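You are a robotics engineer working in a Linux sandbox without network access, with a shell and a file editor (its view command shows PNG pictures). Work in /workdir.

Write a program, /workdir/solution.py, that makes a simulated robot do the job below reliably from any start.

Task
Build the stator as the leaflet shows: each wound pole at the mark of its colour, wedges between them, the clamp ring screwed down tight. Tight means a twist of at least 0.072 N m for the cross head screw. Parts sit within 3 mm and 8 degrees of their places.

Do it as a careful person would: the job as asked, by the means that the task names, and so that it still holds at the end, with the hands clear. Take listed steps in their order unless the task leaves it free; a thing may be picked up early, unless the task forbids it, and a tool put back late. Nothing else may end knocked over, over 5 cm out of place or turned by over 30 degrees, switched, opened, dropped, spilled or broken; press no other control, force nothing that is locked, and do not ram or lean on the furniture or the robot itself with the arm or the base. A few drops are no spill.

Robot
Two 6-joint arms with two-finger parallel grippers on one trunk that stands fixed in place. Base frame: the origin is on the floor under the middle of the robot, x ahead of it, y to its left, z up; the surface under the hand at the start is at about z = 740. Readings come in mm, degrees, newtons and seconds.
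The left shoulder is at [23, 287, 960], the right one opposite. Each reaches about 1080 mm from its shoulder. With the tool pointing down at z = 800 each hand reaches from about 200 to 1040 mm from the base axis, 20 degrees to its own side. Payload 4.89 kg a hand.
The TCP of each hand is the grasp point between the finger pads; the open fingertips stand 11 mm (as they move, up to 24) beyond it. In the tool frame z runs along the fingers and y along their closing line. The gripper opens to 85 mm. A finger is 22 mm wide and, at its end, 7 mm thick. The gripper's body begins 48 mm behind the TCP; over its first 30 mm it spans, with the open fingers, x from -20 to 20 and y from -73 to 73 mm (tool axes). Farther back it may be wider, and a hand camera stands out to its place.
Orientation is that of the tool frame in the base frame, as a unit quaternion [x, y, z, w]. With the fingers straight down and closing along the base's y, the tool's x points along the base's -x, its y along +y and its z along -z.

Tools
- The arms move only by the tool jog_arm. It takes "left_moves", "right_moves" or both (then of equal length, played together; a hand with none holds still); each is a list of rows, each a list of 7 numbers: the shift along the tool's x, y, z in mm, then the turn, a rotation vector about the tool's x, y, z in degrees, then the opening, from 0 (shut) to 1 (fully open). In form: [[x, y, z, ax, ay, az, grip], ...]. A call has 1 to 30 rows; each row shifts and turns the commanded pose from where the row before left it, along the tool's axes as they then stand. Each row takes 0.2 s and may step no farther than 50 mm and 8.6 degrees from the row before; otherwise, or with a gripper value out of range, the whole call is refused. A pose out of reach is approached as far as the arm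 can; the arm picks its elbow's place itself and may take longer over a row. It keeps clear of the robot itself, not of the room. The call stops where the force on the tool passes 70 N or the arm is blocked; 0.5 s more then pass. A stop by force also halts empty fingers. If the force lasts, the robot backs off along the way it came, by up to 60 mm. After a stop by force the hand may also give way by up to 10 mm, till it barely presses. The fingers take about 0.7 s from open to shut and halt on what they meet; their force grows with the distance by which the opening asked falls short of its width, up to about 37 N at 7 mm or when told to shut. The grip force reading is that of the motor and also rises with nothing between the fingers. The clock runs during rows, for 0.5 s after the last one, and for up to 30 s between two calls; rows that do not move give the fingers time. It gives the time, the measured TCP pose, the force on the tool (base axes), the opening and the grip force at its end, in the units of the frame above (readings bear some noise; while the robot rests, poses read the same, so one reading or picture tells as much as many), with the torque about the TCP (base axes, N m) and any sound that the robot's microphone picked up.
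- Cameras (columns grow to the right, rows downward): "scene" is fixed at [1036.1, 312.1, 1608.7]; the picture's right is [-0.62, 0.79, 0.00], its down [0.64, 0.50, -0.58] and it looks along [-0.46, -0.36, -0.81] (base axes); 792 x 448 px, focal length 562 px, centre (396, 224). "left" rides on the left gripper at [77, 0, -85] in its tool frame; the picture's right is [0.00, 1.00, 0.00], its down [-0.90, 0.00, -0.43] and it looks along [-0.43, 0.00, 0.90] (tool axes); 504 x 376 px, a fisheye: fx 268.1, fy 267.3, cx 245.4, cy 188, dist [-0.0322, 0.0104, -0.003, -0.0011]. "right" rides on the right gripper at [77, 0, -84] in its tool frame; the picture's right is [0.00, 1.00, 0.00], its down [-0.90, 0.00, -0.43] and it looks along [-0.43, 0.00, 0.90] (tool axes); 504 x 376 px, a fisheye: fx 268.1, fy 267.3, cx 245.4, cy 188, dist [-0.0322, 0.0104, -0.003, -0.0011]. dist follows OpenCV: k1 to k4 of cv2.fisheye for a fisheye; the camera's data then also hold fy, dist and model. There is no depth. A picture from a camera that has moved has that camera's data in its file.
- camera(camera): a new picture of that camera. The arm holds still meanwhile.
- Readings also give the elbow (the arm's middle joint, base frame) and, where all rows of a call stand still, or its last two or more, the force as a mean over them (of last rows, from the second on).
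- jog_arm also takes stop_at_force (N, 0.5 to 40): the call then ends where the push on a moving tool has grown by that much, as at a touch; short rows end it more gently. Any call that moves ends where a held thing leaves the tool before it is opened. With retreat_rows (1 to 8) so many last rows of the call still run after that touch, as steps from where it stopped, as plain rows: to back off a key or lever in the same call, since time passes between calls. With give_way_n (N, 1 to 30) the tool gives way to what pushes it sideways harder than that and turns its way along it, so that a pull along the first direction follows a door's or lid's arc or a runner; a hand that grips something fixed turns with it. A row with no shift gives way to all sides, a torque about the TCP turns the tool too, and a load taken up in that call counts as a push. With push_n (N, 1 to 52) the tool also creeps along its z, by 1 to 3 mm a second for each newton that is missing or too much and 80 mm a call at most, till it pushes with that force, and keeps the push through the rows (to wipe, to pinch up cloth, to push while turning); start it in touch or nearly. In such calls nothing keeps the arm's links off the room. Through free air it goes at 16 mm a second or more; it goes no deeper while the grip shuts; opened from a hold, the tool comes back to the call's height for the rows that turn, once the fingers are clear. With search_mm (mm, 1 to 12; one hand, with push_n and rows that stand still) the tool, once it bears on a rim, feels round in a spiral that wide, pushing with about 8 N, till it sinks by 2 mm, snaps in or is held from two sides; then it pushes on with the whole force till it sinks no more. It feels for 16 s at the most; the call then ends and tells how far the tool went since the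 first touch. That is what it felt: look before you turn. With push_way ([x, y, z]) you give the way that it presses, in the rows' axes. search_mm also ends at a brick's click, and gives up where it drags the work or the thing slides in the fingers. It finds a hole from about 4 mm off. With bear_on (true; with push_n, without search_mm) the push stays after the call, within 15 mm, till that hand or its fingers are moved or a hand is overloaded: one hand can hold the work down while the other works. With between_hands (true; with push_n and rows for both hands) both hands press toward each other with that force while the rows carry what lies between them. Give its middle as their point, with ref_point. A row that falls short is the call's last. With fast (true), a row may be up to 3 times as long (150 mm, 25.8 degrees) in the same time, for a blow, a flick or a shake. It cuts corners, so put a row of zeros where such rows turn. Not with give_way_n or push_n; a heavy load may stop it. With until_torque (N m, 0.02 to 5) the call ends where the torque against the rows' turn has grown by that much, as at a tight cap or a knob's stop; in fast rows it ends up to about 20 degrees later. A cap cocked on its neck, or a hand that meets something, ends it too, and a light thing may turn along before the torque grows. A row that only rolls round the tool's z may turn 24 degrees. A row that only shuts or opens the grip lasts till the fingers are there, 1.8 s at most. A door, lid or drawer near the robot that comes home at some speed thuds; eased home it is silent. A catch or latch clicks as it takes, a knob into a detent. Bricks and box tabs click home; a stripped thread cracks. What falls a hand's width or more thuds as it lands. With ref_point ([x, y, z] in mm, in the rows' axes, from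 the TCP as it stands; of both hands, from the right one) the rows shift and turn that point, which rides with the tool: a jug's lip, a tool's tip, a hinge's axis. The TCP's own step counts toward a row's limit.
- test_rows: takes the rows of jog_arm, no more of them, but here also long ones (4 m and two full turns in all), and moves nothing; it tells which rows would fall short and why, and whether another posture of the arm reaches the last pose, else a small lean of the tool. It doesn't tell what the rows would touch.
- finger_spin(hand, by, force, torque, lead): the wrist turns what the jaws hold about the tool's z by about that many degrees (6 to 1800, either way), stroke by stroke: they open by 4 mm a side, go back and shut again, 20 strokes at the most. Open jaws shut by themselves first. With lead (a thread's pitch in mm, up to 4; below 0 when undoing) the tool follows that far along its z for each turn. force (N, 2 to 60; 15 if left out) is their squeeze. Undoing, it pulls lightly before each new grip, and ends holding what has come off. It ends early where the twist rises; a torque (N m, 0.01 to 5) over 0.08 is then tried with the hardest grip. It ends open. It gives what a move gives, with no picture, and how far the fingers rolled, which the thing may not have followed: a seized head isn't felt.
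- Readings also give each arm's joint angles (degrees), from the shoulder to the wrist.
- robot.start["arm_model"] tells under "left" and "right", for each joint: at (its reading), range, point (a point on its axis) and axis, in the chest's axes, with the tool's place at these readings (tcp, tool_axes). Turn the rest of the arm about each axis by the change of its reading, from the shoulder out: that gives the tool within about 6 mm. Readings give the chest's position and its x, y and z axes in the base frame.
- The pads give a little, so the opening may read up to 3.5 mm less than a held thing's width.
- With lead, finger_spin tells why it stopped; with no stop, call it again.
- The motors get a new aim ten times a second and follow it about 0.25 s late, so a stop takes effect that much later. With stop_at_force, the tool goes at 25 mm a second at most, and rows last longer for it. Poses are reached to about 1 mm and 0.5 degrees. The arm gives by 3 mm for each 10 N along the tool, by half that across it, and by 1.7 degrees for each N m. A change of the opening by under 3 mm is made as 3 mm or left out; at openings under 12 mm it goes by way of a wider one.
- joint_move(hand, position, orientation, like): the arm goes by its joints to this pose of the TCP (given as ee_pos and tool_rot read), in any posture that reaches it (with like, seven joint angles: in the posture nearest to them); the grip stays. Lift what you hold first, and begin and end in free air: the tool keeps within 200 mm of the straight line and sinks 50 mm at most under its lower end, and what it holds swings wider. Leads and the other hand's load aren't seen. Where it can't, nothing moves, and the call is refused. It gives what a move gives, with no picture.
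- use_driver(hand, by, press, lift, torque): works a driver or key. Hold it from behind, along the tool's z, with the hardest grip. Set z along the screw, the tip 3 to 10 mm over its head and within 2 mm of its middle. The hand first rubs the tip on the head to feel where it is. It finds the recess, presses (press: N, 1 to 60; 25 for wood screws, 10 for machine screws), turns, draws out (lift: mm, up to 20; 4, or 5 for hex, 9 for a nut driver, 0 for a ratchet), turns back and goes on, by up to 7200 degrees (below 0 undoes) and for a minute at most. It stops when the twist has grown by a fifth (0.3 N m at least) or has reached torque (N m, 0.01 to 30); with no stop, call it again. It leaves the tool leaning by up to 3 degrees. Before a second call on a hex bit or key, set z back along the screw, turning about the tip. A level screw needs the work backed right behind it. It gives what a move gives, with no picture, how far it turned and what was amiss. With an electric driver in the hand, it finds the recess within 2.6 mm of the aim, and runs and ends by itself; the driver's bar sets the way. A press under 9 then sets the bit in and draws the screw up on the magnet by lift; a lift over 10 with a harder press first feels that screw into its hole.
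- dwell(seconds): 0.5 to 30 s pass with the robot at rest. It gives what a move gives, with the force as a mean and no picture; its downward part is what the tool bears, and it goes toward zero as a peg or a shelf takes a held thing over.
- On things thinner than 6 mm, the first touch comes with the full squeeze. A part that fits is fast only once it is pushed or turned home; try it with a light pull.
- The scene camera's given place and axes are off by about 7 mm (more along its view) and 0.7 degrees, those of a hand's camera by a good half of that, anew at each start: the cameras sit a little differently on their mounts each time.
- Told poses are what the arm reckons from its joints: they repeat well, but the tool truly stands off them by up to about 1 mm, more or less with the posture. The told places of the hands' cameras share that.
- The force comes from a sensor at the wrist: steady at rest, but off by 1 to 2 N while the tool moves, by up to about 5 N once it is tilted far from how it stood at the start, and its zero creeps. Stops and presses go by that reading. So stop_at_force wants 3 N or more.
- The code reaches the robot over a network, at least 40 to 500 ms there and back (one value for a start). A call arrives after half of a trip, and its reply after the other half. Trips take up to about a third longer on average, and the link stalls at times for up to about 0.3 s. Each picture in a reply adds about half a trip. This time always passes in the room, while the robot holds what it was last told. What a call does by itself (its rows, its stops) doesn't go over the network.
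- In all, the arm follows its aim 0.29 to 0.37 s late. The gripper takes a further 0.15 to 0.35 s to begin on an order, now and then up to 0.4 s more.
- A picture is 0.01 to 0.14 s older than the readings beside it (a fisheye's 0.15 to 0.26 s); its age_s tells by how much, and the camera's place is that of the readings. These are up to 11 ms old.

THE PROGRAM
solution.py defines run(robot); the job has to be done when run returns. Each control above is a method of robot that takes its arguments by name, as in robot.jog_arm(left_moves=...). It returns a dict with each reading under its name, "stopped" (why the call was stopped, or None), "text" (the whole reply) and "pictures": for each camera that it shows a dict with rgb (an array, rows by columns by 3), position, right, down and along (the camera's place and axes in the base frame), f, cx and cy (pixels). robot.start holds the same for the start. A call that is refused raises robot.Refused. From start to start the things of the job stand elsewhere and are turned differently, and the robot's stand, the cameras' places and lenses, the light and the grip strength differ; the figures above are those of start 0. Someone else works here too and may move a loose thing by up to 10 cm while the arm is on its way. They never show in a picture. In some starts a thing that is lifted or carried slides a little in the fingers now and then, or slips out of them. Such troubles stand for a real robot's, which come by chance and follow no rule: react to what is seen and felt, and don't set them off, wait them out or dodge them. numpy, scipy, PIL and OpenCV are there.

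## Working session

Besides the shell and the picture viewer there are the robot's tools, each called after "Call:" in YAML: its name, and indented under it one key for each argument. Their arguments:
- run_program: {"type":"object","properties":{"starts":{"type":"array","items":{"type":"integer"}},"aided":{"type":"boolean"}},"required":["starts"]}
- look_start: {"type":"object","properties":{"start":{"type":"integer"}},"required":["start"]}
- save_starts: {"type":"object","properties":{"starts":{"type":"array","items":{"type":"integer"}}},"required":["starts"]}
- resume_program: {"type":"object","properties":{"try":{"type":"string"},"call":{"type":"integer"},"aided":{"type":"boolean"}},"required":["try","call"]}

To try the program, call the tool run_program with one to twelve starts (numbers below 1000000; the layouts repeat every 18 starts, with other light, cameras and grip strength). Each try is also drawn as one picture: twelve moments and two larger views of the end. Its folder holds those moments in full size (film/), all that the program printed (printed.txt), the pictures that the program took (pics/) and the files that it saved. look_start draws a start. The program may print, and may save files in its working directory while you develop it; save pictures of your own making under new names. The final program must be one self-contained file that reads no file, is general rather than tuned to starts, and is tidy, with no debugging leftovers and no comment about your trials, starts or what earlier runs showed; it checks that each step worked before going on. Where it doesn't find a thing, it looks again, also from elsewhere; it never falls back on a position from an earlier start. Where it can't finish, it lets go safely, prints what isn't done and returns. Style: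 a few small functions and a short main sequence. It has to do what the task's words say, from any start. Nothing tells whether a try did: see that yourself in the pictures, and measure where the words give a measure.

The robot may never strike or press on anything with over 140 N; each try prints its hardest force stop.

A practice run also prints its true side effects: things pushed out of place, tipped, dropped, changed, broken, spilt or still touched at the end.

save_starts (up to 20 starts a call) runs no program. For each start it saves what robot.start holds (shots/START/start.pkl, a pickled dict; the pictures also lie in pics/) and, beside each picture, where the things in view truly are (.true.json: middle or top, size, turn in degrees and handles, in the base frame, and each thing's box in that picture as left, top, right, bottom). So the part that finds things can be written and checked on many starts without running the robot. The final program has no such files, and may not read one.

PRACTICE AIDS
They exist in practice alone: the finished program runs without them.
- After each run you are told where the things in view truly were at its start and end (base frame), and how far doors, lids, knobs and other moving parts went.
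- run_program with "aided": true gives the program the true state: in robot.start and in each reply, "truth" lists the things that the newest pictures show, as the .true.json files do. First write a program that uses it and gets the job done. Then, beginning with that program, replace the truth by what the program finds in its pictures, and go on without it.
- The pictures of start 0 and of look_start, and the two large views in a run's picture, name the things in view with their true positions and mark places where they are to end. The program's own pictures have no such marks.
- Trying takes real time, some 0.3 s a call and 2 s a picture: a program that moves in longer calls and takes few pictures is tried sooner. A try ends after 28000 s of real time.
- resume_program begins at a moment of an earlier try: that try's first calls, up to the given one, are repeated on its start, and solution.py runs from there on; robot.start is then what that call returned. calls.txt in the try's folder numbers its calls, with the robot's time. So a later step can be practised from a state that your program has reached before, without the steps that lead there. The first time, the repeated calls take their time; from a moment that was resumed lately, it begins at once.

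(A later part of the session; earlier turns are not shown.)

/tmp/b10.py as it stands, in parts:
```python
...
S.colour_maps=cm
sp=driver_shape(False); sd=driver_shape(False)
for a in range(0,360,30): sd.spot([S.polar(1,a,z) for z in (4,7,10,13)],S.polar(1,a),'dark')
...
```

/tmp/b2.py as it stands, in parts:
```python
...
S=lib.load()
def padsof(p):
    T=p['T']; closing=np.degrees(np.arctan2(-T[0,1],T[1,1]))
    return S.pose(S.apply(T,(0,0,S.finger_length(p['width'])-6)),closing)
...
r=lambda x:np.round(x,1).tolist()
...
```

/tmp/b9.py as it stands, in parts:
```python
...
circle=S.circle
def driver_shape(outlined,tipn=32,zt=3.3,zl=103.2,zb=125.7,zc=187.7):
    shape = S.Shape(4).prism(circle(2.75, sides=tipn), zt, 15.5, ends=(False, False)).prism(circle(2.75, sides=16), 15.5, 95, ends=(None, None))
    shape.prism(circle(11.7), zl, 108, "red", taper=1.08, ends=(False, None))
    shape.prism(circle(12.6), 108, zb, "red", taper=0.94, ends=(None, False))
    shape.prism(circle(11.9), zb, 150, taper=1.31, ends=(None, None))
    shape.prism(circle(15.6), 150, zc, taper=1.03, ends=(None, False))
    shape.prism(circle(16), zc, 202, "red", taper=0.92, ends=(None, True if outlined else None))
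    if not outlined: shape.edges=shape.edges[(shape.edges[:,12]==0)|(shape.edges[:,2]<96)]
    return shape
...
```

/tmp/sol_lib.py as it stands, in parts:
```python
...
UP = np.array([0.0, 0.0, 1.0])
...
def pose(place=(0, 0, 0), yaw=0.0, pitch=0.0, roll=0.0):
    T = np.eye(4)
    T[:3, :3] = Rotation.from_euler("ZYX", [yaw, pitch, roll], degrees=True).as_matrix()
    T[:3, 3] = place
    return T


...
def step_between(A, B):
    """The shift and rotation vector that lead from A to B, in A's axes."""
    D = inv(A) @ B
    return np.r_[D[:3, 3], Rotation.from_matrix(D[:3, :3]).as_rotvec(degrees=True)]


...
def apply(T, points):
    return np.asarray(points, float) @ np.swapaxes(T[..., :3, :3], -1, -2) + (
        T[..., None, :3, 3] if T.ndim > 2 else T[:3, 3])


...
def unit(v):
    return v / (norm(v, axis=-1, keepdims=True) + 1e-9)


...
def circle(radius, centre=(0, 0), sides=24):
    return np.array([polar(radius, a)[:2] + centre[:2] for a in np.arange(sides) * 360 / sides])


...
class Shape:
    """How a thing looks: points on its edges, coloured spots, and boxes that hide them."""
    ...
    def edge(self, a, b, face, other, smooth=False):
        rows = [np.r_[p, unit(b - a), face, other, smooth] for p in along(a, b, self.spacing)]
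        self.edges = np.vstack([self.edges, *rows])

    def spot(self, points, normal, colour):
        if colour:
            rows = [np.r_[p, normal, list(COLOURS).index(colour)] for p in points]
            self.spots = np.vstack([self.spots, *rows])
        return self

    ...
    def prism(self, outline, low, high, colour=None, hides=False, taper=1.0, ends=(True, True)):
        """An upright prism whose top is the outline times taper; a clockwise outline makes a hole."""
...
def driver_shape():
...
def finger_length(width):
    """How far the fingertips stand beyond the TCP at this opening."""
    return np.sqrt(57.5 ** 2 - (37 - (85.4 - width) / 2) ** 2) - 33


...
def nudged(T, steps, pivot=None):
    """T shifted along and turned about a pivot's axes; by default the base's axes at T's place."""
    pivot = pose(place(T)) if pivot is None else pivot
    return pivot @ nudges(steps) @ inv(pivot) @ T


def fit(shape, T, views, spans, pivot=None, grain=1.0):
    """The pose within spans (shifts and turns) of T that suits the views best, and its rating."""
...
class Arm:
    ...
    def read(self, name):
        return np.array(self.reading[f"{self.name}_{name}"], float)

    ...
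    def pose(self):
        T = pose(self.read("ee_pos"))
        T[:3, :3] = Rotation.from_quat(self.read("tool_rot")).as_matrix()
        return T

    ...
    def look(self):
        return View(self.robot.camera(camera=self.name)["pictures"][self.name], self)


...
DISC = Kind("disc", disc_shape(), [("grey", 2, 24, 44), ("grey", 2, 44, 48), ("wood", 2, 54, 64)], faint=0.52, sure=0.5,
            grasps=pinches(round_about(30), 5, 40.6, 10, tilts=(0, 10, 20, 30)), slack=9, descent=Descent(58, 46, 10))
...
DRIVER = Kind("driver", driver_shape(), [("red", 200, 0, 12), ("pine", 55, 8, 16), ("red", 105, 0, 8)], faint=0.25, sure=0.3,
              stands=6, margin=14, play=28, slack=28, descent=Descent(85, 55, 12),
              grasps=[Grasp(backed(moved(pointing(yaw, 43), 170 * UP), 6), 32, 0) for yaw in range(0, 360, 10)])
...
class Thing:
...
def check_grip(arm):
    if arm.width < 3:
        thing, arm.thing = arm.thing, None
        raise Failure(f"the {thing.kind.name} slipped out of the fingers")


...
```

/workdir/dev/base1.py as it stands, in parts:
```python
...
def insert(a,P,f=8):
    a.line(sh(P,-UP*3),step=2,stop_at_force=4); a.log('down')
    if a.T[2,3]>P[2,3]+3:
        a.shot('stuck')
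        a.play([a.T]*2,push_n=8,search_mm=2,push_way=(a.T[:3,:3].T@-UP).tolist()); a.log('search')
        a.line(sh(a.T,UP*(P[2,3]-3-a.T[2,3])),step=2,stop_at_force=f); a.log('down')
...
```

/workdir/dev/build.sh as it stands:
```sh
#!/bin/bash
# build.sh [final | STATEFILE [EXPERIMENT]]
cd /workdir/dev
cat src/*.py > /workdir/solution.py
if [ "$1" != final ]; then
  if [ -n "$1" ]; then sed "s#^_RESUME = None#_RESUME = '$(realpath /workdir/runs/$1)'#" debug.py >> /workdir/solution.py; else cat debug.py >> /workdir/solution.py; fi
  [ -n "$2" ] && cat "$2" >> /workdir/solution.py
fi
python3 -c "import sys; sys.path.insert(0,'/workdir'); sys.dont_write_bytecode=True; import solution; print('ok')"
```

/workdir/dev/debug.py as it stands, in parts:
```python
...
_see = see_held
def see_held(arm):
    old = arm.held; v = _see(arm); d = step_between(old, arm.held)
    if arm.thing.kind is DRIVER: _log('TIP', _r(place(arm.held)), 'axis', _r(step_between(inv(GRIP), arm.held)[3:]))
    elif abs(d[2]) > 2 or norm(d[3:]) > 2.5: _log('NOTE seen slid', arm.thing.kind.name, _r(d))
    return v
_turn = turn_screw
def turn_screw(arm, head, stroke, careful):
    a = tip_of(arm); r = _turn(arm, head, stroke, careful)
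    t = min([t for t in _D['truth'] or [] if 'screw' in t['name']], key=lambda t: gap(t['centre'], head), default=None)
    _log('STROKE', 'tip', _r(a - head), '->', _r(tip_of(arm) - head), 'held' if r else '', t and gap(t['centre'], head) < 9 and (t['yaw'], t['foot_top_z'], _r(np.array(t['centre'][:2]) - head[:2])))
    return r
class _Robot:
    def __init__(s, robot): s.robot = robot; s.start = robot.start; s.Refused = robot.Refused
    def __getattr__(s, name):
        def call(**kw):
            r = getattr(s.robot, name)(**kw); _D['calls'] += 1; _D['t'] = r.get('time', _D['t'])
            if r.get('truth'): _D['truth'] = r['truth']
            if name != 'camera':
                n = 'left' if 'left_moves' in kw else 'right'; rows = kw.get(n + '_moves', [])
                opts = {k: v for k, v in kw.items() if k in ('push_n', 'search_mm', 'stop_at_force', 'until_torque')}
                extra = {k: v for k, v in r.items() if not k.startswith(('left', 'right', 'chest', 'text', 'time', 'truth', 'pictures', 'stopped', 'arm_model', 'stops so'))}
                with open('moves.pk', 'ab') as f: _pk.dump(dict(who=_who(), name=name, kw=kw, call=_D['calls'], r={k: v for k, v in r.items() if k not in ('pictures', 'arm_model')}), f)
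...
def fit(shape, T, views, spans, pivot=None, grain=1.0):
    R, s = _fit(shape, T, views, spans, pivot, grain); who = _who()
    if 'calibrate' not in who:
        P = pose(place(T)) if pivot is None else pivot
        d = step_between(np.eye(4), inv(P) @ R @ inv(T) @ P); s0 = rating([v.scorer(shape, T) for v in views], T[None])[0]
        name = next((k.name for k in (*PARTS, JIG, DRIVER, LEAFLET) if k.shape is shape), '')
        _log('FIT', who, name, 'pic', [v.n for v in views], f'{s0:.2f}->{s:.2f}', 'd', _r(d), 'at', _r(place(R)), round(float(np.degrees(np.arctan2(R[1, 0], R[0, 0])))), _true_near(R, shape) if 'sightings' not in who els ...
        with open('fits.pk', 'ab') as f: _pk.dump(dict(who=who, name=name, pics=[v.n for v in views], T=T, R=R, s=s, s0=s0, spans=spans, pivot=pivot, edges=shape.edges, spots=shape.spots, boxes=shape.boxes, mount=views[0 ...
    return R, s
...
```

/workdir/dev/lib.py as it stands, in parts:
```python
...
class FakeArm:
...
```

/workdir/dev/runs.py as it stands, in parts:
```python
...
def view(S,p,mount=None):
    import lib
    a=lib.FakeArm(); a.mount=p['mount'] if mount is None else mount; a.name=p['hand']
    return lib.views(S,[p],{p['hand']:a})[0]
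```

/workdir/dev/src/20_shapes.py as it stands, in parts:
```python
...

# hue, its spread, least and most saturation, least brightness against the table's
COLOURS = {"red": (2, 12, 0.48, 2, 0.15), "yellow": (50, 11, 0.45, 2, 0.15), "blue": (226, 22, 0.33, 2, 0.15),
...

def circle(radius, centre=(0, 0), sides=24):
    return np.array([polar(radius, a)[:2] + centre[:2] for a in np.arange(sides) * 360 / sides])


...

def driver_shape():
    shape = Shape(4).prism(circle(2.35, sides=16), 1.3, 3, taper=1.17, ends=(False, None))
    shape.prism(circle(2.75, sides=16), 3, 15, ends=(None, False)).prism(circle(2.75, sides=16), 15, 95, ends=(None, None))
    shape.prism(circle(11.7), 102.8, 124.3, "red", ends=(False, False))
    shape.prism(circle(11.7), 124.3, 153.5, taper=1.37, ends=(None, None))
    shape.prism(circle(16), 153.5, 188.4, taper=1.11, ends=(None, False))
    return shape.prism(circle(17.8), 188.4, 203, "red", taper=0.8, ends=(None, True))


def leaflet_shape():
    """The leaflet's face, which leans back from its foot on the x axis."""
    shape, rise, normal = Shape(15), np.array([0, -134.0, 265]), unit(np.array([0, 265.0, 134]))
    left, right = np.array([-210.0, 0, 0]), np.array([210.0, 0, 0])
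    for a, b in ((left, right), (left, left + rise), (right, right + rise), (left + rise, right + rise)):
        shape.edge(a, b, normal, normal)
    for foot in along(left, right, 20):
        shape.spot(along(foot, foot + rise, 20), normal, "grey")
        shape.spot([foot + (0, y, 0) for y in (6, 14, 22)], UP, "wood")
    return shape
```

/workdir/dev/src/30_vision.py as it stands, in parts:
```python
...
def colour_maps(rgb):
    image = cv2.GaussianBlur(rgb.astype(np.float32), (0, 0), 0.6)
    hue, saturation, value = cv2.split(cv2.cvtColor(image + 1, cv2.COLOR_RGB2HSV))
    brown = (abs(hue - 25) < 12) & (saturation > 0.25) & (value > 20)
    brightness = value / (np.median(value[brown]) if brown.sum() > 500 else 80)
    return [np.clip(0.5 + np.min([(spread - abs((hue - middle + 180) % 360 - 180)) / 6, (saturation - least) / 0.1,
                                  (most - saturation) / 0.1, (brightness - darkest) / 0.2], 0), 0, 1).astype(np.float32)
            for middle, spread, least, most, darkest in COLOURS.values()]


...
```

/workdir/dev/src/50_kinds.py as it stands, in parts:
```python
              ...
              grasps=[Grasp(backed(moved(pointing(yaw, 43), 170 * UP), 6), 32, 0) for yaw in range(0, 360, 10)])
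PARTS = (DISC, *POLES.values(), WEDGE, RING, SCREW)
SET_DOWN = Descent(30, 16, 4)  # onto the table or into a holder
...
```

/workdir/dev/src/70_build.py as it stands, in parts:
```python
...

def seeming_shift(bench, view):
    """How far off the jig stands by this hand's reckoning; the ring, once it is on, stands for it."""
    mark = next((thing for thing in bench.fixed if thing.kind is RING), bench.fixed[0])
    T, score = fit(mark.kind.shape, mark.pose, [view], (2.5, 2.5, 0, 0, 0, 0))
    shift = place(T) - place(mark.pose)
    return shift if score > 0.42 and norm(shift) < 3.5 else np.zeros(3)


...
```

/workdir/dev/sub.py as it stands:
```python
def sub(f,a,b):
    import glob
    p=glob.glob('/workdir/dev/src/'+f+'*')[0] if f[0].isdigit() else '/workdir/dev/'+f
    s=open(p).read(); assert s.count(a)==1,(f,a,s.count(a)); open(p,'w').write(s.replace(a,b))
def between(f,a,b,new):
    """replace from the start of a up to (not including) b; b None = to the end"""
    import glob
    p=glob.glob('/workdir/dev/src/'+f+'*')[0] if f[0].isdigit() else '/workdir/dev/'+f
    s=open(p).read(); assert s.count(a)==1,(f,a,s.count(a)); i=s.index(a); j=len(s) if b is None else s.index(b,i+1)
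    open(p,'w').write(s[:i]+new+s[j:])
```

```bash
cd /workdir/dev; cat > /tmp/b11.py <<'E'
exec(open('/tmp/b10.py').read().split("sp=driver_shape(False); sd")[0])
def marks(ncap=72,nb=36,nl=24,nt=48,second=0,zc=187.7,zb=125.7,zl=103.2):
    shape=S.Shape(4).prism(circle(2.75, sides=16), 4, 95, ends=(None, None))
    for radius,z,sides,below,above in ((2.75,3.3,nt,None,'dark'),(11.7,zl,nl,None,'red'),(11.9,zb,nb,'red','dark'),(16,zc,ncap,'dark','red'))+(((2.75,15.5,second,None,None),) if second else ()):
        c=np.c_[circle(radius,sides=sides),np.full(sides,z)]
        for a,b in zip(c,np.roll(c,-1,0)):
            side=S.unit((a+b)*(1,1,0)); shape.edge(a,b,side,side)
            if radius>3: shape.spot([a-(0,0,2)],side,below).spot([a+(0,0,2)],side,above)
            else: shape.spot([a*(.4,.4,1)+(0,0,2),a*(.4,.4,1)+(0,0,7)],side,above)
    return shape
if 'b11' in sys.argv[0]:
  V=[marks(),marks(second=16),marks(nb=24,nl=16,nt=64)]
  for name,P in sets:
    for i,p in enumerate(P):
        if (name,i)==(14,0): continue
        v=runs.view(S,p); pads=padsof(p); out=[]
        for j,s_ in enumerate(V):
            T,s=S.fit(s_,p['T']@inv(S.GRIP),[v],(6,0,10,2,10,0),pads)
            T,s=S.fit(s_,T,[v],(.5,.5,.5,.5,.5,0),pads); h=inv(p['T'])@T
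            out.append(f"{r(h[:3,3])} {r(S.step_between(inv(S.GRIP),h)[4])} {s:.2f}")
        print(name,p['n'],' | '.join(out))
E
OMP_NUM_THREADS=1 python3 /tmp/b11.py
```

```text
024 66 [116.4, 3.0, 127.5] -0.6 0.59 | [116.4, 3.1, 127.5] -0.7 0.58 | [116.4, 3.0, 127.5] -0.8 0.56
024 67 [117.1, 3.6, 127.1] -0.4 0.68 | [117.1, 3.7, 127.1] -0.4 0.67 | [117.0, 3.7, 127.2] -0.4 0.66
024 70 [116.6, 3.2, 127.0] -0.3 0.69 | [116.8, 3.2, 127.0] -0.3 0.67 | [116.7, 3.2, 127.0] -0.3 0.68
024 71 [117.3, 2.3, 127.2] -0.3 0.61 | [117.4, 2.2, 127.1] -0.3 0.60 | [117.4, 2.2, 127.1] -0.3 0.60
024 72 [116.8, 2.8, 126.9] -0.2 0.62 | [116.8, 2.8, 126.9] -0.2 0.60 | [116.8, 2.7, 126.9] -0.3 0.60
024 73 [117.7, 3.1, 126.5] 0.0 0.60 | [118.0, 3.0, 126.2] 0.2 0.58 | [117.7, 3.0, 126.5] -0.1 0.58
024 74 [117.2, 2.6, 127.2] -0.3 0.63 | [117.2, 2.6, 127.2] -0.3 0.61 | [117.2, 2.6, 127.2] -0.4 0.62
024 75 [116.9, 2.2, 127.2] -0.4 0.60 | [117.1, 2.2, 127.0] -0.4 0.58 | [117.1, 2.2, 127.1] -0.3 0.58
023 66 [115.6, 2.2, 128.4] -0.5 0.59 | [115.5, 2.3, 128.5] -0.6 0.58 | [115.6, 2.2, 128.4] -0.6 0.56
023 67 [116.3, 2.0, 128.3] -0.2 0.67 | [116.3, 2.0, 128.3] -0.2 0.65 | [116.3, 2.0, 128.3] -0.3 0.66
023 68 [110.7, -0.4, 129.3] -2.9 0.67 | [111.0, -0.4, 129.1] -2.8 0.66 | [110.7, -0.4, 129.3] -2.9 0.66
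023 69 [110.6, -0.3, 129.5] -3.0 0.69 | [110.8, -0.3, 129.3] -2.9 0.67 | [110.7, -0.5, 129.5] -3.0 0.69
023 70 [105.8, -0.1, 130.5] -5.9 0.66 | [105.8, -0.1, 130.4] -5.9 0.64 | [105.8, -0.0, 130.5] -5.9 0.66
023 71 [105.8, 0.0, 131.1] -6.0 0.65 | [105.9, 0.0, 131.0] -6.0 0.64 | [105.9, -0.0, 131.2] -5.6 0.63
023 72 [104.7, -0.7, 131.8] -6.5 0.68 | [104.6, -0.7, 131.7] -6.6 0.66 | [104.6, -0.7, 131.7] -6.6 0.68
023 73 [103.5, 0.1, 132.7] -7.1 0.68 | [103.6, 0.2, 132.7] -7.1 0.67 | [103.6, 0.0, 133.0] -6.3 0.64
023 74 [102.5, -0.4, 133.8] -7.2 0.67 | [102.4, -0.3, 133.6] -7.6 0.67 | [102.4, -0.4, 133.6] -7.7 0.69
023 75 [101.3, 0.1, 133.8] -8.0 0.67 | [102.0, 0.2, 133.5] -7.5 0.65 | [101.4, 0.0, 133.8] -7.9 0.66
14 1 [116.5, 5.2, 123.9] 1.1 0.51 | [116.7, 5.1, 123.7] 1.2 0.50 | [112.9, 5.0, 126.9] -0.8 0.49
14 2 [122.3, 4.5, 118.4] 4.7 0.61 | [122.4, 4.5, 118.3] 4.8 0.59 | [122.3, 4.5, 118.4] 4.7 0.59
14 3 [122.1, 4.0, 118.9] 4.9 0.67 | [122.2, 4.0, 118.8] 4.9 0.65 | [122.1, 4.0, 118.8] 5.0 0.66
16 0 [123.0, 3.7, 118.2] 5.1 0.67 | [123.3, 3.8, 117.9] 5.3 0.65 | [123.1, 3.7, 118.2] 5.1 0.67
16 1 [122.9, 1.7, 119.1] 5.0 0.67 | [123.0, 1.7, 119.0] 5.1 0.64 | [122.9, 1.6, 119.0] 5.0 0.66
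16 2 [124.7, 0.3, 117.5] 5.9 0.67 | [124.8, 0.4, 117.3] 5.9 0.65 | [124.7, 0.2, 117.5] 5.8 0.65
16 3 [126.4, -0.1, 115.4] 6.6 0.69 | [126.5, -0.2, 115.3] 6.7 0.67 | [126.4, -0.0, 115.5] 6.6 0.69
16 4 [127.9, -0.4, 115.1] 7.2 0.72 | [128.1, -0.4, 114.7] 7.3 0.70 | [127.9, -0.4, 115.0] 7.2 0.71
16 5 [130.9, -0.6, 111.8] 8.8 0.70 | [129.8, -0.6, 113.2] 8.1 0.70 | [130.7, -0.6, 112.1] 8.7 0.67
16 6 [130.5, -1.5, 112.7] 8.3 0.69 | [130.7, -1.5, 112.5] 8.4 0.68 | [132.0, -1.2, 110.9] 9.2 0.66
16 7 [131.4, -1.2, 111.4] 8.8 0.71 | [132.1, -1.2, 110.4] 9.3 0.70 | [131.4, -1.2, 111.3] 8.9 0.68
16 8 [132.9, -2.5, 111.1] 9.4 0.68 | [133.3, -2.5, 110.6] 9.7 0.67 | [132.7, -2.4, 111.4] 9.2 0.66
16 9 [133.4, -3.5, 110.5] 9.6 0.69 | [134.2, -3.2, 109.5] 10.2 0.68 | [134.4, -3.3, 109.2] 10.4 0.66
16 10 [132.4, -2.5, 112.1] 8.6 0.70 | [134.8, -3.8, 109.1] 10.3 0.69 | [132.1, -2.5, 112.5] 8.5 0.67
16 11 [134.5, -2.5, 109.3] 9.9 0.69 | [131.9, -2.5, 112.5] 8.1 0.65 | [130.7, -2.4, 114.0] 7.4 0.65
17 0 [117.5, 4.2, 128.3] -0.2 0.69 | [117.6, 4.2, 128.2] -0.1 0.67 | [117.5, 4.3, 128.3] -0.3 0.69
17 1 [117.3, 1.8, 129.1] -0.5 0.66 | [117.4, 2.0, 129.0] -0.5 0.64 | [117.4, 2.0, 129.0] -0.5 0.65
17 2 [117.8, 1.3, 129.5] -0.5 0.66 | [117.8, 1.3, 129.3] -0.6 0.64 | [117.7, 1.3, 129.4] -0.7 0.65
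17 3 [119.9, 1.7, 127.5] 0.7 0.64 | [119.7, 1.7, 127.7] 0.6 0.62 | [119.9, 1.8, 127.5] 0.7 0.62
17 4 [117.2, 1.4, 129.9] -1.1 0.69 | [117.3, 1.4, 129.9] -1.0 0.67 | [117.2, 1.4, 129.9] -1.2 0.68
17 5 [119.2, 1.1, 128.9] -0.4 0.72 | [119.3, 1.2, 128.8] -0.5 0.70 | [119.2, 1.2, 128.9] -0.5 0.71
17 6 [119.9, 1.4, 128.4] -0.2 0.67 | [120.1, 1.4, 128.2] -0.0 0.66 | [120.1, 1.4, 128.3] -0.1 0.66
17 7 [111.6, 0.5, 134.7] -4.1 0.67 | [111.7, 0.5, 134.6] -4.1 0.66 | [111.5, 0.5, 134.8] -4.2 0.68
17 8 [116.6, 0.9, 129.9] -1.7 0.72 | [116.7, 1.1, 129.8] -1.7 0.70 | [116.5, 1.0, 129.9] -1.8 0.72
17 9 [124.6, 0.8, 123.0] 1.2 0.62 | [124.7, 1.3, 122.9] 1.3 0.61 | [120.5, 1.2, 126.4] -0.7 0.66
```

```bash
cd /workdir/dev; cat sub.py; python3 - <<'E'
import sys; sys.path.insert(0,'/workdir/dev')
from sub import *
between('20','# hue, its spread','def circle','''# hue, its spread, least and most saturation, least and most brightness against the table's
COLOURS = {"red": (2, 12, 0.48, 2, 0.15, 99), "yellow": (50, 11, 0.45, 2, 0.15, 99), "blue": (226, 22, 0.33, 2, 0.15, 99),
           "green": (135, 30, 0.3, 2, 0.15, 99), "wood": (27, 13, 0.23, 0.72, 0.15, 99), "pine": (33, 11, 0.36, 0.8, 1.35, 99),
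           "grey": (0, 999, -1, 0.23, 0.15, 99), "steel": (0, 999, -1, 0.38, 0.15, 99), "dark": (0, 999, -1, 0.42, -1, 0.75)}


''')
between('20','def driver_shape','def leaflet_shape','''def driver_shape():
    shape = Shape(4).prism(circle(2.75, sides=16), 3, 98, ends=(False, None))
    shape.prism(circle(12.2), 103, 125.7, "red", ends=(False, False))
    shape.prism(circle(12), 125.7, 150, taper=1.3, ends=(None, None))
    shape.prism(circle(15.6), 150, 187.7, taper=1.04, ends=(None, False))
    return shape.prism(circle(16.2), 187.7, 202, "red", taper=0.9, ends=(None, True))


def driver_marks():
    """The driver's shaft and the borders of its colours, which look alike from all sides of its oval handle."""
    shape = Shape(4).prism(circle(2.75, sides=16), 4, 95, ends=(None, None))
    for radius, z, sides, below, above in ((2.75, 3.3, 48, None, "dark"), (2.75, 15.5, 16, "dark", None), (11.7, 103.2, 24, None, "red"),
                                           (11.9, 125.7, 36, "red", "dark"), (16, 187.7, 72, "dark", "red")):
        corners = np.c_[circle(radius, sides=sides), np.full(sides, z)]
        for a, b in zip(corners, np.roll(corners, -1, 0)):
            side = unit((a + b) * (1, 1, 0))
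            shape.edge(a, b, side, side)
            shape.spot([a - side - 2 * UP], side, below).spot([a - side + 3 * UP], side, above)
    return shape


''')
sub('30','''(most - saturation) / 0.1, (brightness - darkest) / 0.2], 0), 0, 1).astype(np.float32)
            for middle, spread, least, most, darkest in COLOURS.values()]''','''(most - saturation) / 0.1, (brightness - darkest) / 0.2,
                                  (brightest - brightness) / 0.5], 0), 0, 1).astype(np.float32)
            for middle, spread, least, most, darkest, brightest in COLOURS.values()]''')
between('70','def see_held','def seeming_shift','''def see_held(arm):
    """Looks how the thing sits in the fingers; gives the view."""
    check_grip(arm)
    view, expected = arm.look(), arm.pose @ arm.held
    closing = np.degrees(np.arctan2(-arm.pose[0, 1], arm.pose[1, 1]))
    pads = pose(apply(arm.pose, (0, 0, finger_length(arm.width) - 6)), closing)
    if arm.thing.kind is DRIVER:
        shape, near, slides = DRIVER_MARKS, (1, 0.5, 1, 0.7, 1, 0), [(6, 0, 12, 1, 10, 0)]
    else:
        shape, near, slides = arm.thing.kind.shape, (1.5, 1.5, 0, 0, 0, 0), [(0, 0, 12, 0, 20, 0), (8, 0, 12, 0, 20, 0)]
    T, best = fit(shape, expected, [view], near, pads)
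    centred = nudged(expected, step_between(pads, T @ inv(expected) @ pads) * (0, 1, 0, 1, 0, 0), pads)
    for spans in slides:
        slid, score = fit(shape, centred, [view], spans, pads)
        if score > best + 0.04:
            T, best = slid, score
    arm.held = inv(arm.pose) @ T
    return view


''')
sub('50','PARTS = (DISC','DRIVER_MARKS = driver_marks()\nPARTS = (DISC')
sub('debug.py',"if k.shape is shape), '')","if k.shape is shape), 'driver' if shape is DRIVER_MARKS else '')")
E
cat > /tmp/b12.py <<'E'
__name__='x'
exec(open('/tmp/b9.py').read())
for name,P in sets:
    a=lib.FakeArm(); a.held=inv(S.GRIP); a.thing=S.Thing(S.DRIVER,None); o=[]
    for i,p in enumerate(P):
        if (name,i) in((14,0),(14,1)): continue
        v=runs.view(S,p); a.pose=p['T']; a.width=p['width']; a.look=lambda:v; t=time.time()
        S.see_held(a); o.append(r(a.held[:3,3]))
    print(name,o,round(time.time()-t,2))
E
OMP_NUM_THREADS=1 python3 /tmp/b12.py;  ./build.sh 021_start1/state368.pkl
```

```text
def sub(f,a,b):
    import glob
    p=glob.glob('/workdir/dev/src/'+f+'*')[0] if f[0].isdigit() else '/workdir/dev/'+f
    s=open(p).read(); assert s.count(a)==1,(f,a,s.count(a)); open(p,'w').write(s.replace(a,b))
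def between(f,a,b,new):
    """replace from the start of a up to (not including) b; b None = to the end"""
    import glob
    p=glob.glob('/workdir/dev/src/'+f+'*')[0] if f[0].isdigit() else '/workdir/dev/'+f
    s=open(p).read(); assert s.count(a)==1,(f,a,s.count(a)); i=s.index(a); j=len(s) if b is None else s.index(b,i+1)
    open(p,'w').write(s[:i]+new+s[j:])
024 [[117.0, 2.9, 129.1], [117.5, 3.7, 129.0], [116.7, 3.1, 127.0], [117.4, 2.2, 127.2], [116.7, 2.7, 127.0], [117.8, 2.9, 126.4], [117.2, 2.5, 127.2], [117.0, 2.2, 127.1]] 0.35
023 [[116.2, 2.4, 130.2], [116.3, 2.1, 128.4], [110.9, -0.2, 129.1], [110.9, -0.7, 129.3], [105.6, -0.1, 130.5], [105.7, -0.0, 131.0], [104.5, -0.7, 131.9], [103.5, 0.1, 132.7], [102.5, -0.3, 133.6], [101.3, 0.2, 133.7]] 0.33
14 [[116.9, 4.2, 123.8], [122.2, 4.0, 118.8]] 0.33
16 [[123.4, 3.6, 117.8], [123.0, 1.5, 119.0], [125.0, 0.4, 117.2], [126.5, -0.2, 115.2], [128.3, -0.4, 114.6], [129.1, -0.6, 114.0], [130.6, -1.5, 112.7], [132.1, -1.4, 110.4], [133.4, -2.5, 110.5], [134.2, -3.5, 109.4], [136.5, -3.8, 106.7], [136.3, -2.4, 106.9]] 0.34
17 [[117.8, 4.1, 128.2], [117.5, 1.8, 129.0], [117.8, 1.2, 129.4], [119.5, 1.5, 127.8], [117.2, 1.3, 129.9], [119.3, 1.1, 128.7], [119.9, 1.1, 128.2], [111.7, 0.5, 134.6], [116.5, 1.0, 129.8], [120.5, 1.3, 126.3]] 0.34
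ok
```

```bash
cd /workdir/dev; python3 - <<'E'
import sys; sys.path.insert(0,'/workdir/dev')
from sub import *
sub('70','shape, near, slides = DRIVER_MARKS, (1, 0.5, 1, 0.7, 1, 0), [(6, 0, 12, 1, 10, 0)]','shape, near, slides, lead = DRIVER_MARKS, (1, 0.5, 1, 0.7, 1, 0), [(6, 0, 12, 1, 10, 0)], 0.005')
sub('70','shape, near, slides = arm.thing.kind.shape, (1.5, 1.5, 0, 0, 0, 0), [(0, 0, 12, 0, 20, 0), (8, 0, 12, 0, 20, 0)]','shape, near, slides, lead = arm.thing.kind.shape, (1.5, 1.5, 0, 0, 0, 0), [(0, 0, 12, 0, 20, 0), (8, 0, 12, 0, 20, 0)], 0.04')
sub('70','best + 0.04','best + lead')
E
OMP_NUM_THREADS=1 python3 /tmp/b12.py;  ./build.sh 021_start1/state368.pkl
```

```text
024 [[116.6, 3.0, 127.5], [117.0, 3.7, 127.1], [116.7, 3.2, 127.0], [117.4, 2.2, 127.1], [116.7, 2.7, 127.0], [117.8, 2.9, 126.3], [117.2, 2.5, 127.2], [116.8, 2.2, 127.2]] 0.32
023 [[115.8, 2.2, 128.3], [116.2, 2.1, 128.4], [110.9, -0.3, 129.1], [110.8, -0.8, 129.4], [105.6, -0.1, 130.5], [105.7, -0.0, 131.0], [104.4, -0.7, 131.8], [103.6, 0.1, 132.7], [102.5, -0.3, 133.6], [101.3, 0.1, 133.7]] 0.3
14 [[116.9, 4.2, 123.8], [122.2, 4.0, 118.8]] 0.3
16 [[123.4, 3.6, 117.8], [123.0, 1.5, 119.0], [125.0, 0.4, 117.2], [126.9, -0.3, 114.8], [128.0, -0.4, 115.0], [129.2, -0.6, 114.0], [130.6, -1.4, 112.6], [132.1, -1.3, 110.4], [133.4, -2.5, 110.4], [134.3, -3.5, 109.3], [136.4, -3.9, 106.9], [137.2, -3.7, 105.7]] 0.3
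17 [[117.6, 4.1, 128.3], [117.4, 1.9, 129.0], [117.8, 1.2, 129.5], [119.7, 1.6, 127.6], [117.2, 1.4, 129.9], [119.3, 1.1, 128.8], [119.9, 1.1, 128.3], [111.5, 0.5, 134.7], [116.5, 1.1, 129.9], [120.3, 1.3, 126.4]] 0.33
ok
```

Call:
resume_program:
  try: "021_start1"
  call: 368
  aided: true

```text
start 1: the program ran to its end; ended at 1446 s after 426 calls; force stops 0; side effects: none; picture: runs/025_start1/film.png
truly, at the start (base frame, mm): insulating disc middle [818.0, -200.0, 749.0], turned 121.0 degrees; red wound pole middle [754.0, 17.0, 768.0], turned -112.0 degrees; yellow wound pole middle [802.0, -80.0, 768.0], turned -70.0 degrees; blue wound pole middle [950.0, -95.0, 768.0], turned -57.0 degrees; red wound pole middle [862.0, -67.0, 768.0], turned -67.0 degrees; yellow wound pole middle [743.0, 95.0, 768.0], turned -119.0 degrees; blue wound pole middle [920.0, 66.0, 768.0], turned -103.0 degrees; slot wedge middle [500.0, 6.0, 771.0], turned -90.0 degrees; slot wedge middle [450.0, 6.0, 771.0], turned -90.0 degrees; slot wedge middle [400.0, 6.0, 771.0], turned -90.0 degrees; slot wedge middle [500.0, -44.0, 771.0], turned -90.0 degrees; slot wedge middle [450.0, -44.0, 771.0], turned -90.0 degrees; slot wedge middle [400.0, -44.0, 771.0], turned -90.0 degrees; clamp ring middle [453.0, -192.0, 745.0], turned -114.0 degrees; cross head screw middle [506.0, 75.0, 753.0], turned -180.0 degrees; cross head screw middle [470.0, 75.0, 753.0], turned -180.0 degrees
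truly, at the end (base frame, mm): insulating disc middle [660.0, -115.0, 757.0], turned 121.0 degrees; red wound pole middle [618.0, -115.0, 778.0], turned -180.0 degrees; yellow wound pole middle [639.0, -152.0, 778.0], turned -120.0 degrees; blue wound pole middle [681.0, -151.0, 778.0], turned -59.0 degrees; red wound pole middle [702.0, -115.0, 778.0], turned 0.0 degrees; yellow wound pole middle [682.0, -78.0, 778.0], turned 60.0 degrees; blue wound pole middle [639.0, -79.0, 778.0], turned 120.0 degrees; slot wedge middle [660.0, -159.0, 777.0], turned -90.0 degrees; slot wedge middle [621.0, -93.0, 777.0], turned 150.0 degrees; slot wedge middle [698.0, -93.0, 777.0], turned 31.0 degrees; slot wedge middle [698.0, -137.0, 777.0], turned -31.0 degrees; slot wedge middle [622.0, -137.0, 777.0], turned -150.0 degrees; slot wedge middle [661.0, -71.0, 777.0], turned 93.0 degrees; clamp ring middle [659.0, -123.0, 793.0], turned -180.0 degrees
```

```bash
cd /workdir; grep -E "TIP|STROKE|FAIL|END|SLID" runs/025_start1/log.txt | cut -c1-150 | awk '/TIP/{t=$0; sub(/.*TIP/,"TIP",t); next} {print $0, t}' ; tail -12 runs/025_start1/log.txt | cut -c1-200
```

```text
[382 627s] STROKE tip [-0.5, -0.1, -1.0] -> [0.6, -1.2, -2.6]  False TIP [116.1, 2.7, 128.3] axis [1.1, -0.5, -10.0]
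[389 644s] STROKE tip [-0.6, 0.4, -1.0] -> [0.5, -0.7, -2.6]  False TIP [114.5, 0.1, 127.3] axis [0.1, -1.0, -10.0]
[395 660s] STROKE tip [-0.3, -0.2, -1.5] -> [0.8, -1.1, -3.1]  False TIP [117.5, -0.1, 124.8] axis [0.0, 0.3, -10.0]
[402 677s] STROKE tip [-0.0, 0.1, -0.8] -> [0.4, -1.0, -3.5]  False TIP [119.6, -0.3, 122.9] axis [-0.2, 1.4, -10.0]
[409 694s] STROKE tip [1.2, -1.6, -3.1] -> [0.2, 0.9, -4.7]  False TIP [119.9, -0.6, 123.6] axis [-0.5, 1.2, -10.0]
[415 710s] STROKE tip [-0.6, 0.1, -2.7] -> [1.2, -0.7, -4.5]  False TIP [116.2, -0.6, 126.3] axis [-0.2, -0.8, -10.0]
[422 728s] STROKE tip [0.2, -0.2, -2.8] -> [0.6, -0.5, -4.5]  False TIP [118.9, -0.9, 123.3] axis [-0.4, 0.5, -10.0]
[428 744s] STROKE tip [0.2, -0.7, -3.8] -> [0.2, -0.1, -5.8]  False TIP [120.4, -0.1, 123.4] axis [-0.1, 1.1, -10.0]
[436 763s] STROKE tip [0.3, 0.2, -3.9] -> [0.6, -1.9, -5.6]  False TIP [118.1, -1.5, 124.8] axis [-0.3, -0.4, -10.0]
[443 781s] STROKE tip [-0.2, -0.1, -3.5] -> [1.1, -0.3, -6.5]  False TIP [121.2, -0.1, 122.2] axis [-0.2, 1.2, -10.0]
[464 811s] STROKE tip [-0.4, 0.7, -4.8] -> [0.7, 0.7, -6.1]  False TIP [111.8, -1.1, 127.9] axis [-0.1, -3.1, -10.0]
[481 836s] STROKE tip [-0.4, 0.4, -5.4] -> [0.2, 0.3, -7.1]  False TIP [118.1, -0.6, 122.4] axis [-0.3, -0.3, -10.0]
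[499 863s] STROKE tip [-0.4, 0.3, -5.9] -> [0.2, 0.8, -7.6] held False TIP [118.7, -0.6, 122.1] axis [-0.2, -0.1, -10.0]
[510 879s] STROKE tip [-0.5, -0.1, -6.2] -> [0.1, 0.1, -7.5] held False TIP [117.7, -1.2, 122.6] axis [-0.3, -0.5, -10.0]
[522 898s] STROKE tip [1.4, -0.5, -1.2] -> [0.8, 0.9, -2.4]  (20.0, [784.0, 802.0], [1.0, -0.3]) TIP [118.4, -0.7, 121.2] axis [-0.4, 0.1, -10.0]
[528 914s] STROKE tip [1.0, -2.0, -1.6] -> [1.1, 0.4, -3.0]  (-161.0, [784.0, 802.0], [1.0, -0.3]) TIP [118.3, 0.8, 122.2] axis [0.4, -0.2, -10.0]
[535 930s] STROKE tip [0.2, 0.1, 0.0] -> [1.3, 1.6, -0.1]  (5.0, [784.0, 802.0], [1.0, -0.3]) TIP [113.1, -0.5, 124.5] axis [-0.1, -2.7, -10.0]
[542 947s] STROKE tip [-0.6, -0.0, 0.1] -> [2.4, 0.4, -3.1]  (-161.0, [783.0, 801.0], [1.0, -0.3]) TIP [116.1, 1.3, 121.8] axis [0.2, -1.2, -10.0]
[550 966s] STROKE tip [1.5, -1.0, -2.4] -> [1.1, 1.5, -3.7]  (19.0, [783.0, 801.0], [1.0, -0.3]) TIP [119.5, 0.0, 119.0] axis [-0.2, 0.1, -10.0]
[556 982s] STROKE tip [1.6, -0.5, -3.2] -> [0.4, 1.7, -4.3]  (-161.0, [782.0, 800.0], [1.0, -0.3]) TIP [118.6, -0.4, 120.6] axis [-0.1, -0.7, -10.0]
[562 998s] STROKE tip [0.3, 0.6, -1.8] -> [0.6, 0.7, -2.0]  (6.0, [782.0, 800.0], [1.0, -0.3]) TIP [119.5, 0.1, 120.5] axis [-0.1, -0.2, -10.0]
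[569 1016s] STROKE tip [-0.0, 0.2, -1.9] -> [1.3, 0.9, -2.3]  (171.0, [782.0, 800.0], [1.0, -0.3]) TIP [118.9, 0.4, 121.4] axis [0.1, -0.6, -10.0]
[577 1034s] STROKE tip [1.3, -0.5, -4.8] -> [0.6, 1.2, -5.3]  (19.0, [781.0, 799.0], [1.0, -0.3]) TIP [118.0, 0.3, 122.8] axis [0.1, -1.4, -10.0]
[584 1053s] STROKE tip [1.4, -0.4, -4.7] -> [1.2, 1.7, -5.8]  (-161.0, [781.0, 799.0], [1.0, -0.3]) TIP [120.0, 0.1, 121.0] axis [-0.2, -0.7, -10.0]
[602 1080s] STROKE tip [1.3, -0.6, -5.4] -> [0.5, 0.6, -6.6]  (18.0, [780.0, 798.0], [1.0, -0.3]) TIP [120.6, 0.1, 121.0] axis [0.0, -0.6, -10.0]
[619 1106s] STROKE tip [1.8, -0.3, -5.5] -> [0.6, 0.5, -6.9]  (-161.0, [780.0, 798.0], [1.0, -0.3]) TIP [121.2, -0.1, 120.3] axis [-0.2, -0.5, -10.0]
[633 1129s] STROKE tip [0.8, -0.5, -5.4] -> [-0.5, 0.9, -6.8] held (94.0, [780.0, 798.0], [1.0, -0.3]) TIP [123.5, 0.2, 124.0] axis [0.0, -0.8, -10.0]
[645 1146s] STROKE tip [-0.9, 0.4, -4.0] -> [-0.2, 0.8, -10.2] held (86.0, [780.0, 798.0], [1.0, -0.3]) TIP [125.0, -1.2, 125.5] axis [-0.3, -0.8, -10.0]
[654 1162s] STROKE tip [0.1, 0.9, -1.5] -> [0.9, 0.3, -2.5]  (7.0, [784.0, 802.0], [-0.2, 1.0]) TIP [124.6, -2.8, 121.9] axis [-1.2, -0.1, -10.0]
[664 1183s] STROKE tip [-0.1, 0.7, -1.6] -> [0.5, -1.1, -3.0]  (-172.0, [784.0, 802.0], [-0.2, 1.0]) TIP [125.1, -0.3, 121.7] axis [-0.2, 0.1, -10.0]
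[670 1200s] STROKE tip [-0.8, 1.2, -2.2] -> [1.4, -1.5, -4.1]  (8.0, [784.0, 802.0], [-0.2, 1.0]) TIP [126.3, 0.2, 120.7] axis [0.0, 0.7, -10.0]
[677 1218s] STROKE tip [-0.2, 1.0, -2.7] -> [1.1, -2.7, -4.3]  (-173.0, [783.0, 801.0], [-0.2, 1.0]) TIP [126.9, -1.0, 120.3] axis [-0.8, 0.7, -10.0]
[684 1236s] STROKE tip [-0.1, 1.0, -2.8] -> [0.0, -1.6, -4.4]  (8.0, [783.0, 801.0], [-0.2, 1.0]) TIP [127.8, 0.0, 119.3] axis [-0.4, 1.1, -10.0]
[693 1256s] STROKE tip [-0.5, 1.2, -3.2] -> [0.4, -2.0, -4.9]  (-173.0, [782.0, 800.0], [-0.2, 1.0]) TIP [127.0, 0.9, 120.4] axis [-0.1, 0.5, -10.0]
[701 1275s] STROKE tip [-0.1, 1.0, -3.7] -> [0.4, -1.2, -5.0]  (6.0, [782.0, 800.0], [-0.2, 1.0]) TIP [128.2, 0.7, 119.1] axis [-0.1, 1.0, -10.0]
[708 1293s] STROKE tip [-0.4, 1.0, -4.1] -> [0.9, -1.6, -5.4]  (-174.0, [782.0, 800.0], [-0.2, 1.0]) TIP [127.5, 0.1, 120.2] axis [-0.4, 0.6, -10.0]
[714 1310s] STROKE tip [-0.2, 0.7, -4.0] -> [0.3, -1.8, -6.1]  (7.0, [781.0, 799.0], [-0.2, 1.0]) TIP [128.0, 0.3, 120.0] axis [-0.2, 0.7, -10.0]
[722 1329s] STROKE tip [-0.5, 1.1, -4.9] -> [-0.2, -1.2, -6.5]  (-174.0, [781.0, 799.0], [-0.2, 1.0]) TIP [128.5, 0.3, 119.8] axis [-0.3, 0.9, -10.0]
[740 1357s] STROKE tip [-0.5, 1.1, -5.5] -> [-0.2, -0.2, -7.2]  (7.0, [780.0, 798.0], [-0.2, 1.0]) TIP [128.8, -0.0, 123.3] axis [-0.3, -0.1, -10.0]
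[758 1384s] STROKE tip [-0.0, 0.6, -5.2] -> [-0.2, 0.1, -6.8]  (-174.0, [780.0, 798.0], [-0.2, 1.0]) TIP [129.3, 0.7, 122.0] axis [-0.1, 0.2, -10.0]
[772 1406s] STROKE tip [-0.5, 0.8, -6.0] -> [0.5, 1.1, -7.3] held (98.0, [780.0, 798.0], [-0.2, 1.0]) TIP [129.2, 1.1, 122.5] axis [0.1, 0.4, -10.0]
[781 1420s] STROKE tip [0.0, -0.6, -4.6] -> [0.3, -1.0, -7.2] held (90.0, [780.0, 798.0], [-0.2, 1.0]) TIP [129.0, 0.4, 122.5] axis [-0.1, 0.1, -10.0]
[794 1446s] END TIP [127.9, 0.1, 123.8] axis [0.0, -0.6, -10.0]
[786 1427s] FIT see_held/see_held driver pic [112] 0.52->0.61 d [-1.2, -0.7, -0.0, 0.0, -0.4, -0.0] at [947.9, -176.3, 829.9] 0 | true cross scr d[-2.9, 0.6, 4.1] yaw 178.0 tilt 86 z [828.0, 1034.0]
[786 1427s] FIT see_held/see_held driver pic [112] 0.57->0.61 d [0.4, 0.0, -1.7, 0.0, 2.7, -0.0] at [940.8, -177.4, 829.6] 0 | true cross scr d[-1.0, 0.9, 4.6] yaw 178.0 tilt 86 z [828.0, 1034.0]
[786 1427s] TIP [127.9, 0.1, 123.8] axis [0.0, -0.6, -10.0]
[787 1428s]   mv tighten_screws/set_in r 1  [959.7, -174.2, 982.7] F [-1.4, -0.1, -0.5] Mz -0.05 w 31.5  
[788 1435s]   mv set_in/lower r 30 {'stop_at_force': 4} [960.8, -173.9, 924.6] F [-1.4, -0.3, 2.9] Mz -0.02 w 31.5  
[789 1436s]   mv set_in/lower r 1 {'stop_at_force': 4} [960.7, -173.9, 924.6] F [-1.4, -0.3, 5.6] Mz -0.03 w 31.5  
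[790 1439s]   mv release/fingers r 1  [960.7, -173.9, 924.7] F [-1.9, -0.5, 0.4] Mz -0.03 w 60.5  
[791 1440s]   mv tighten_screws/release r 2  [961.3, -173.8, 945.2] F [-1.5, -0.3, 0.2] Mz -0.08 w 60.5  
[792 1441s]   mv tighten_screws/release r 2  [944.3, -176.4, 963.8] F [-1.5, -0.3, 0.4] Mz -0.05 w 60.5  
[793 1442s]   mv park/travel r 1  [944.7, -176.6, 989.1] F [-1.6, -0.3, -0.2] Mz -0.08 w 60.5  
[794 1446s]   mv park/travel r 18  [349.0, -400.6, 1147.2] F [-0.3, -0.2, -0.5] Mz -0.03 w 60.5  
[794 1446s] END
```

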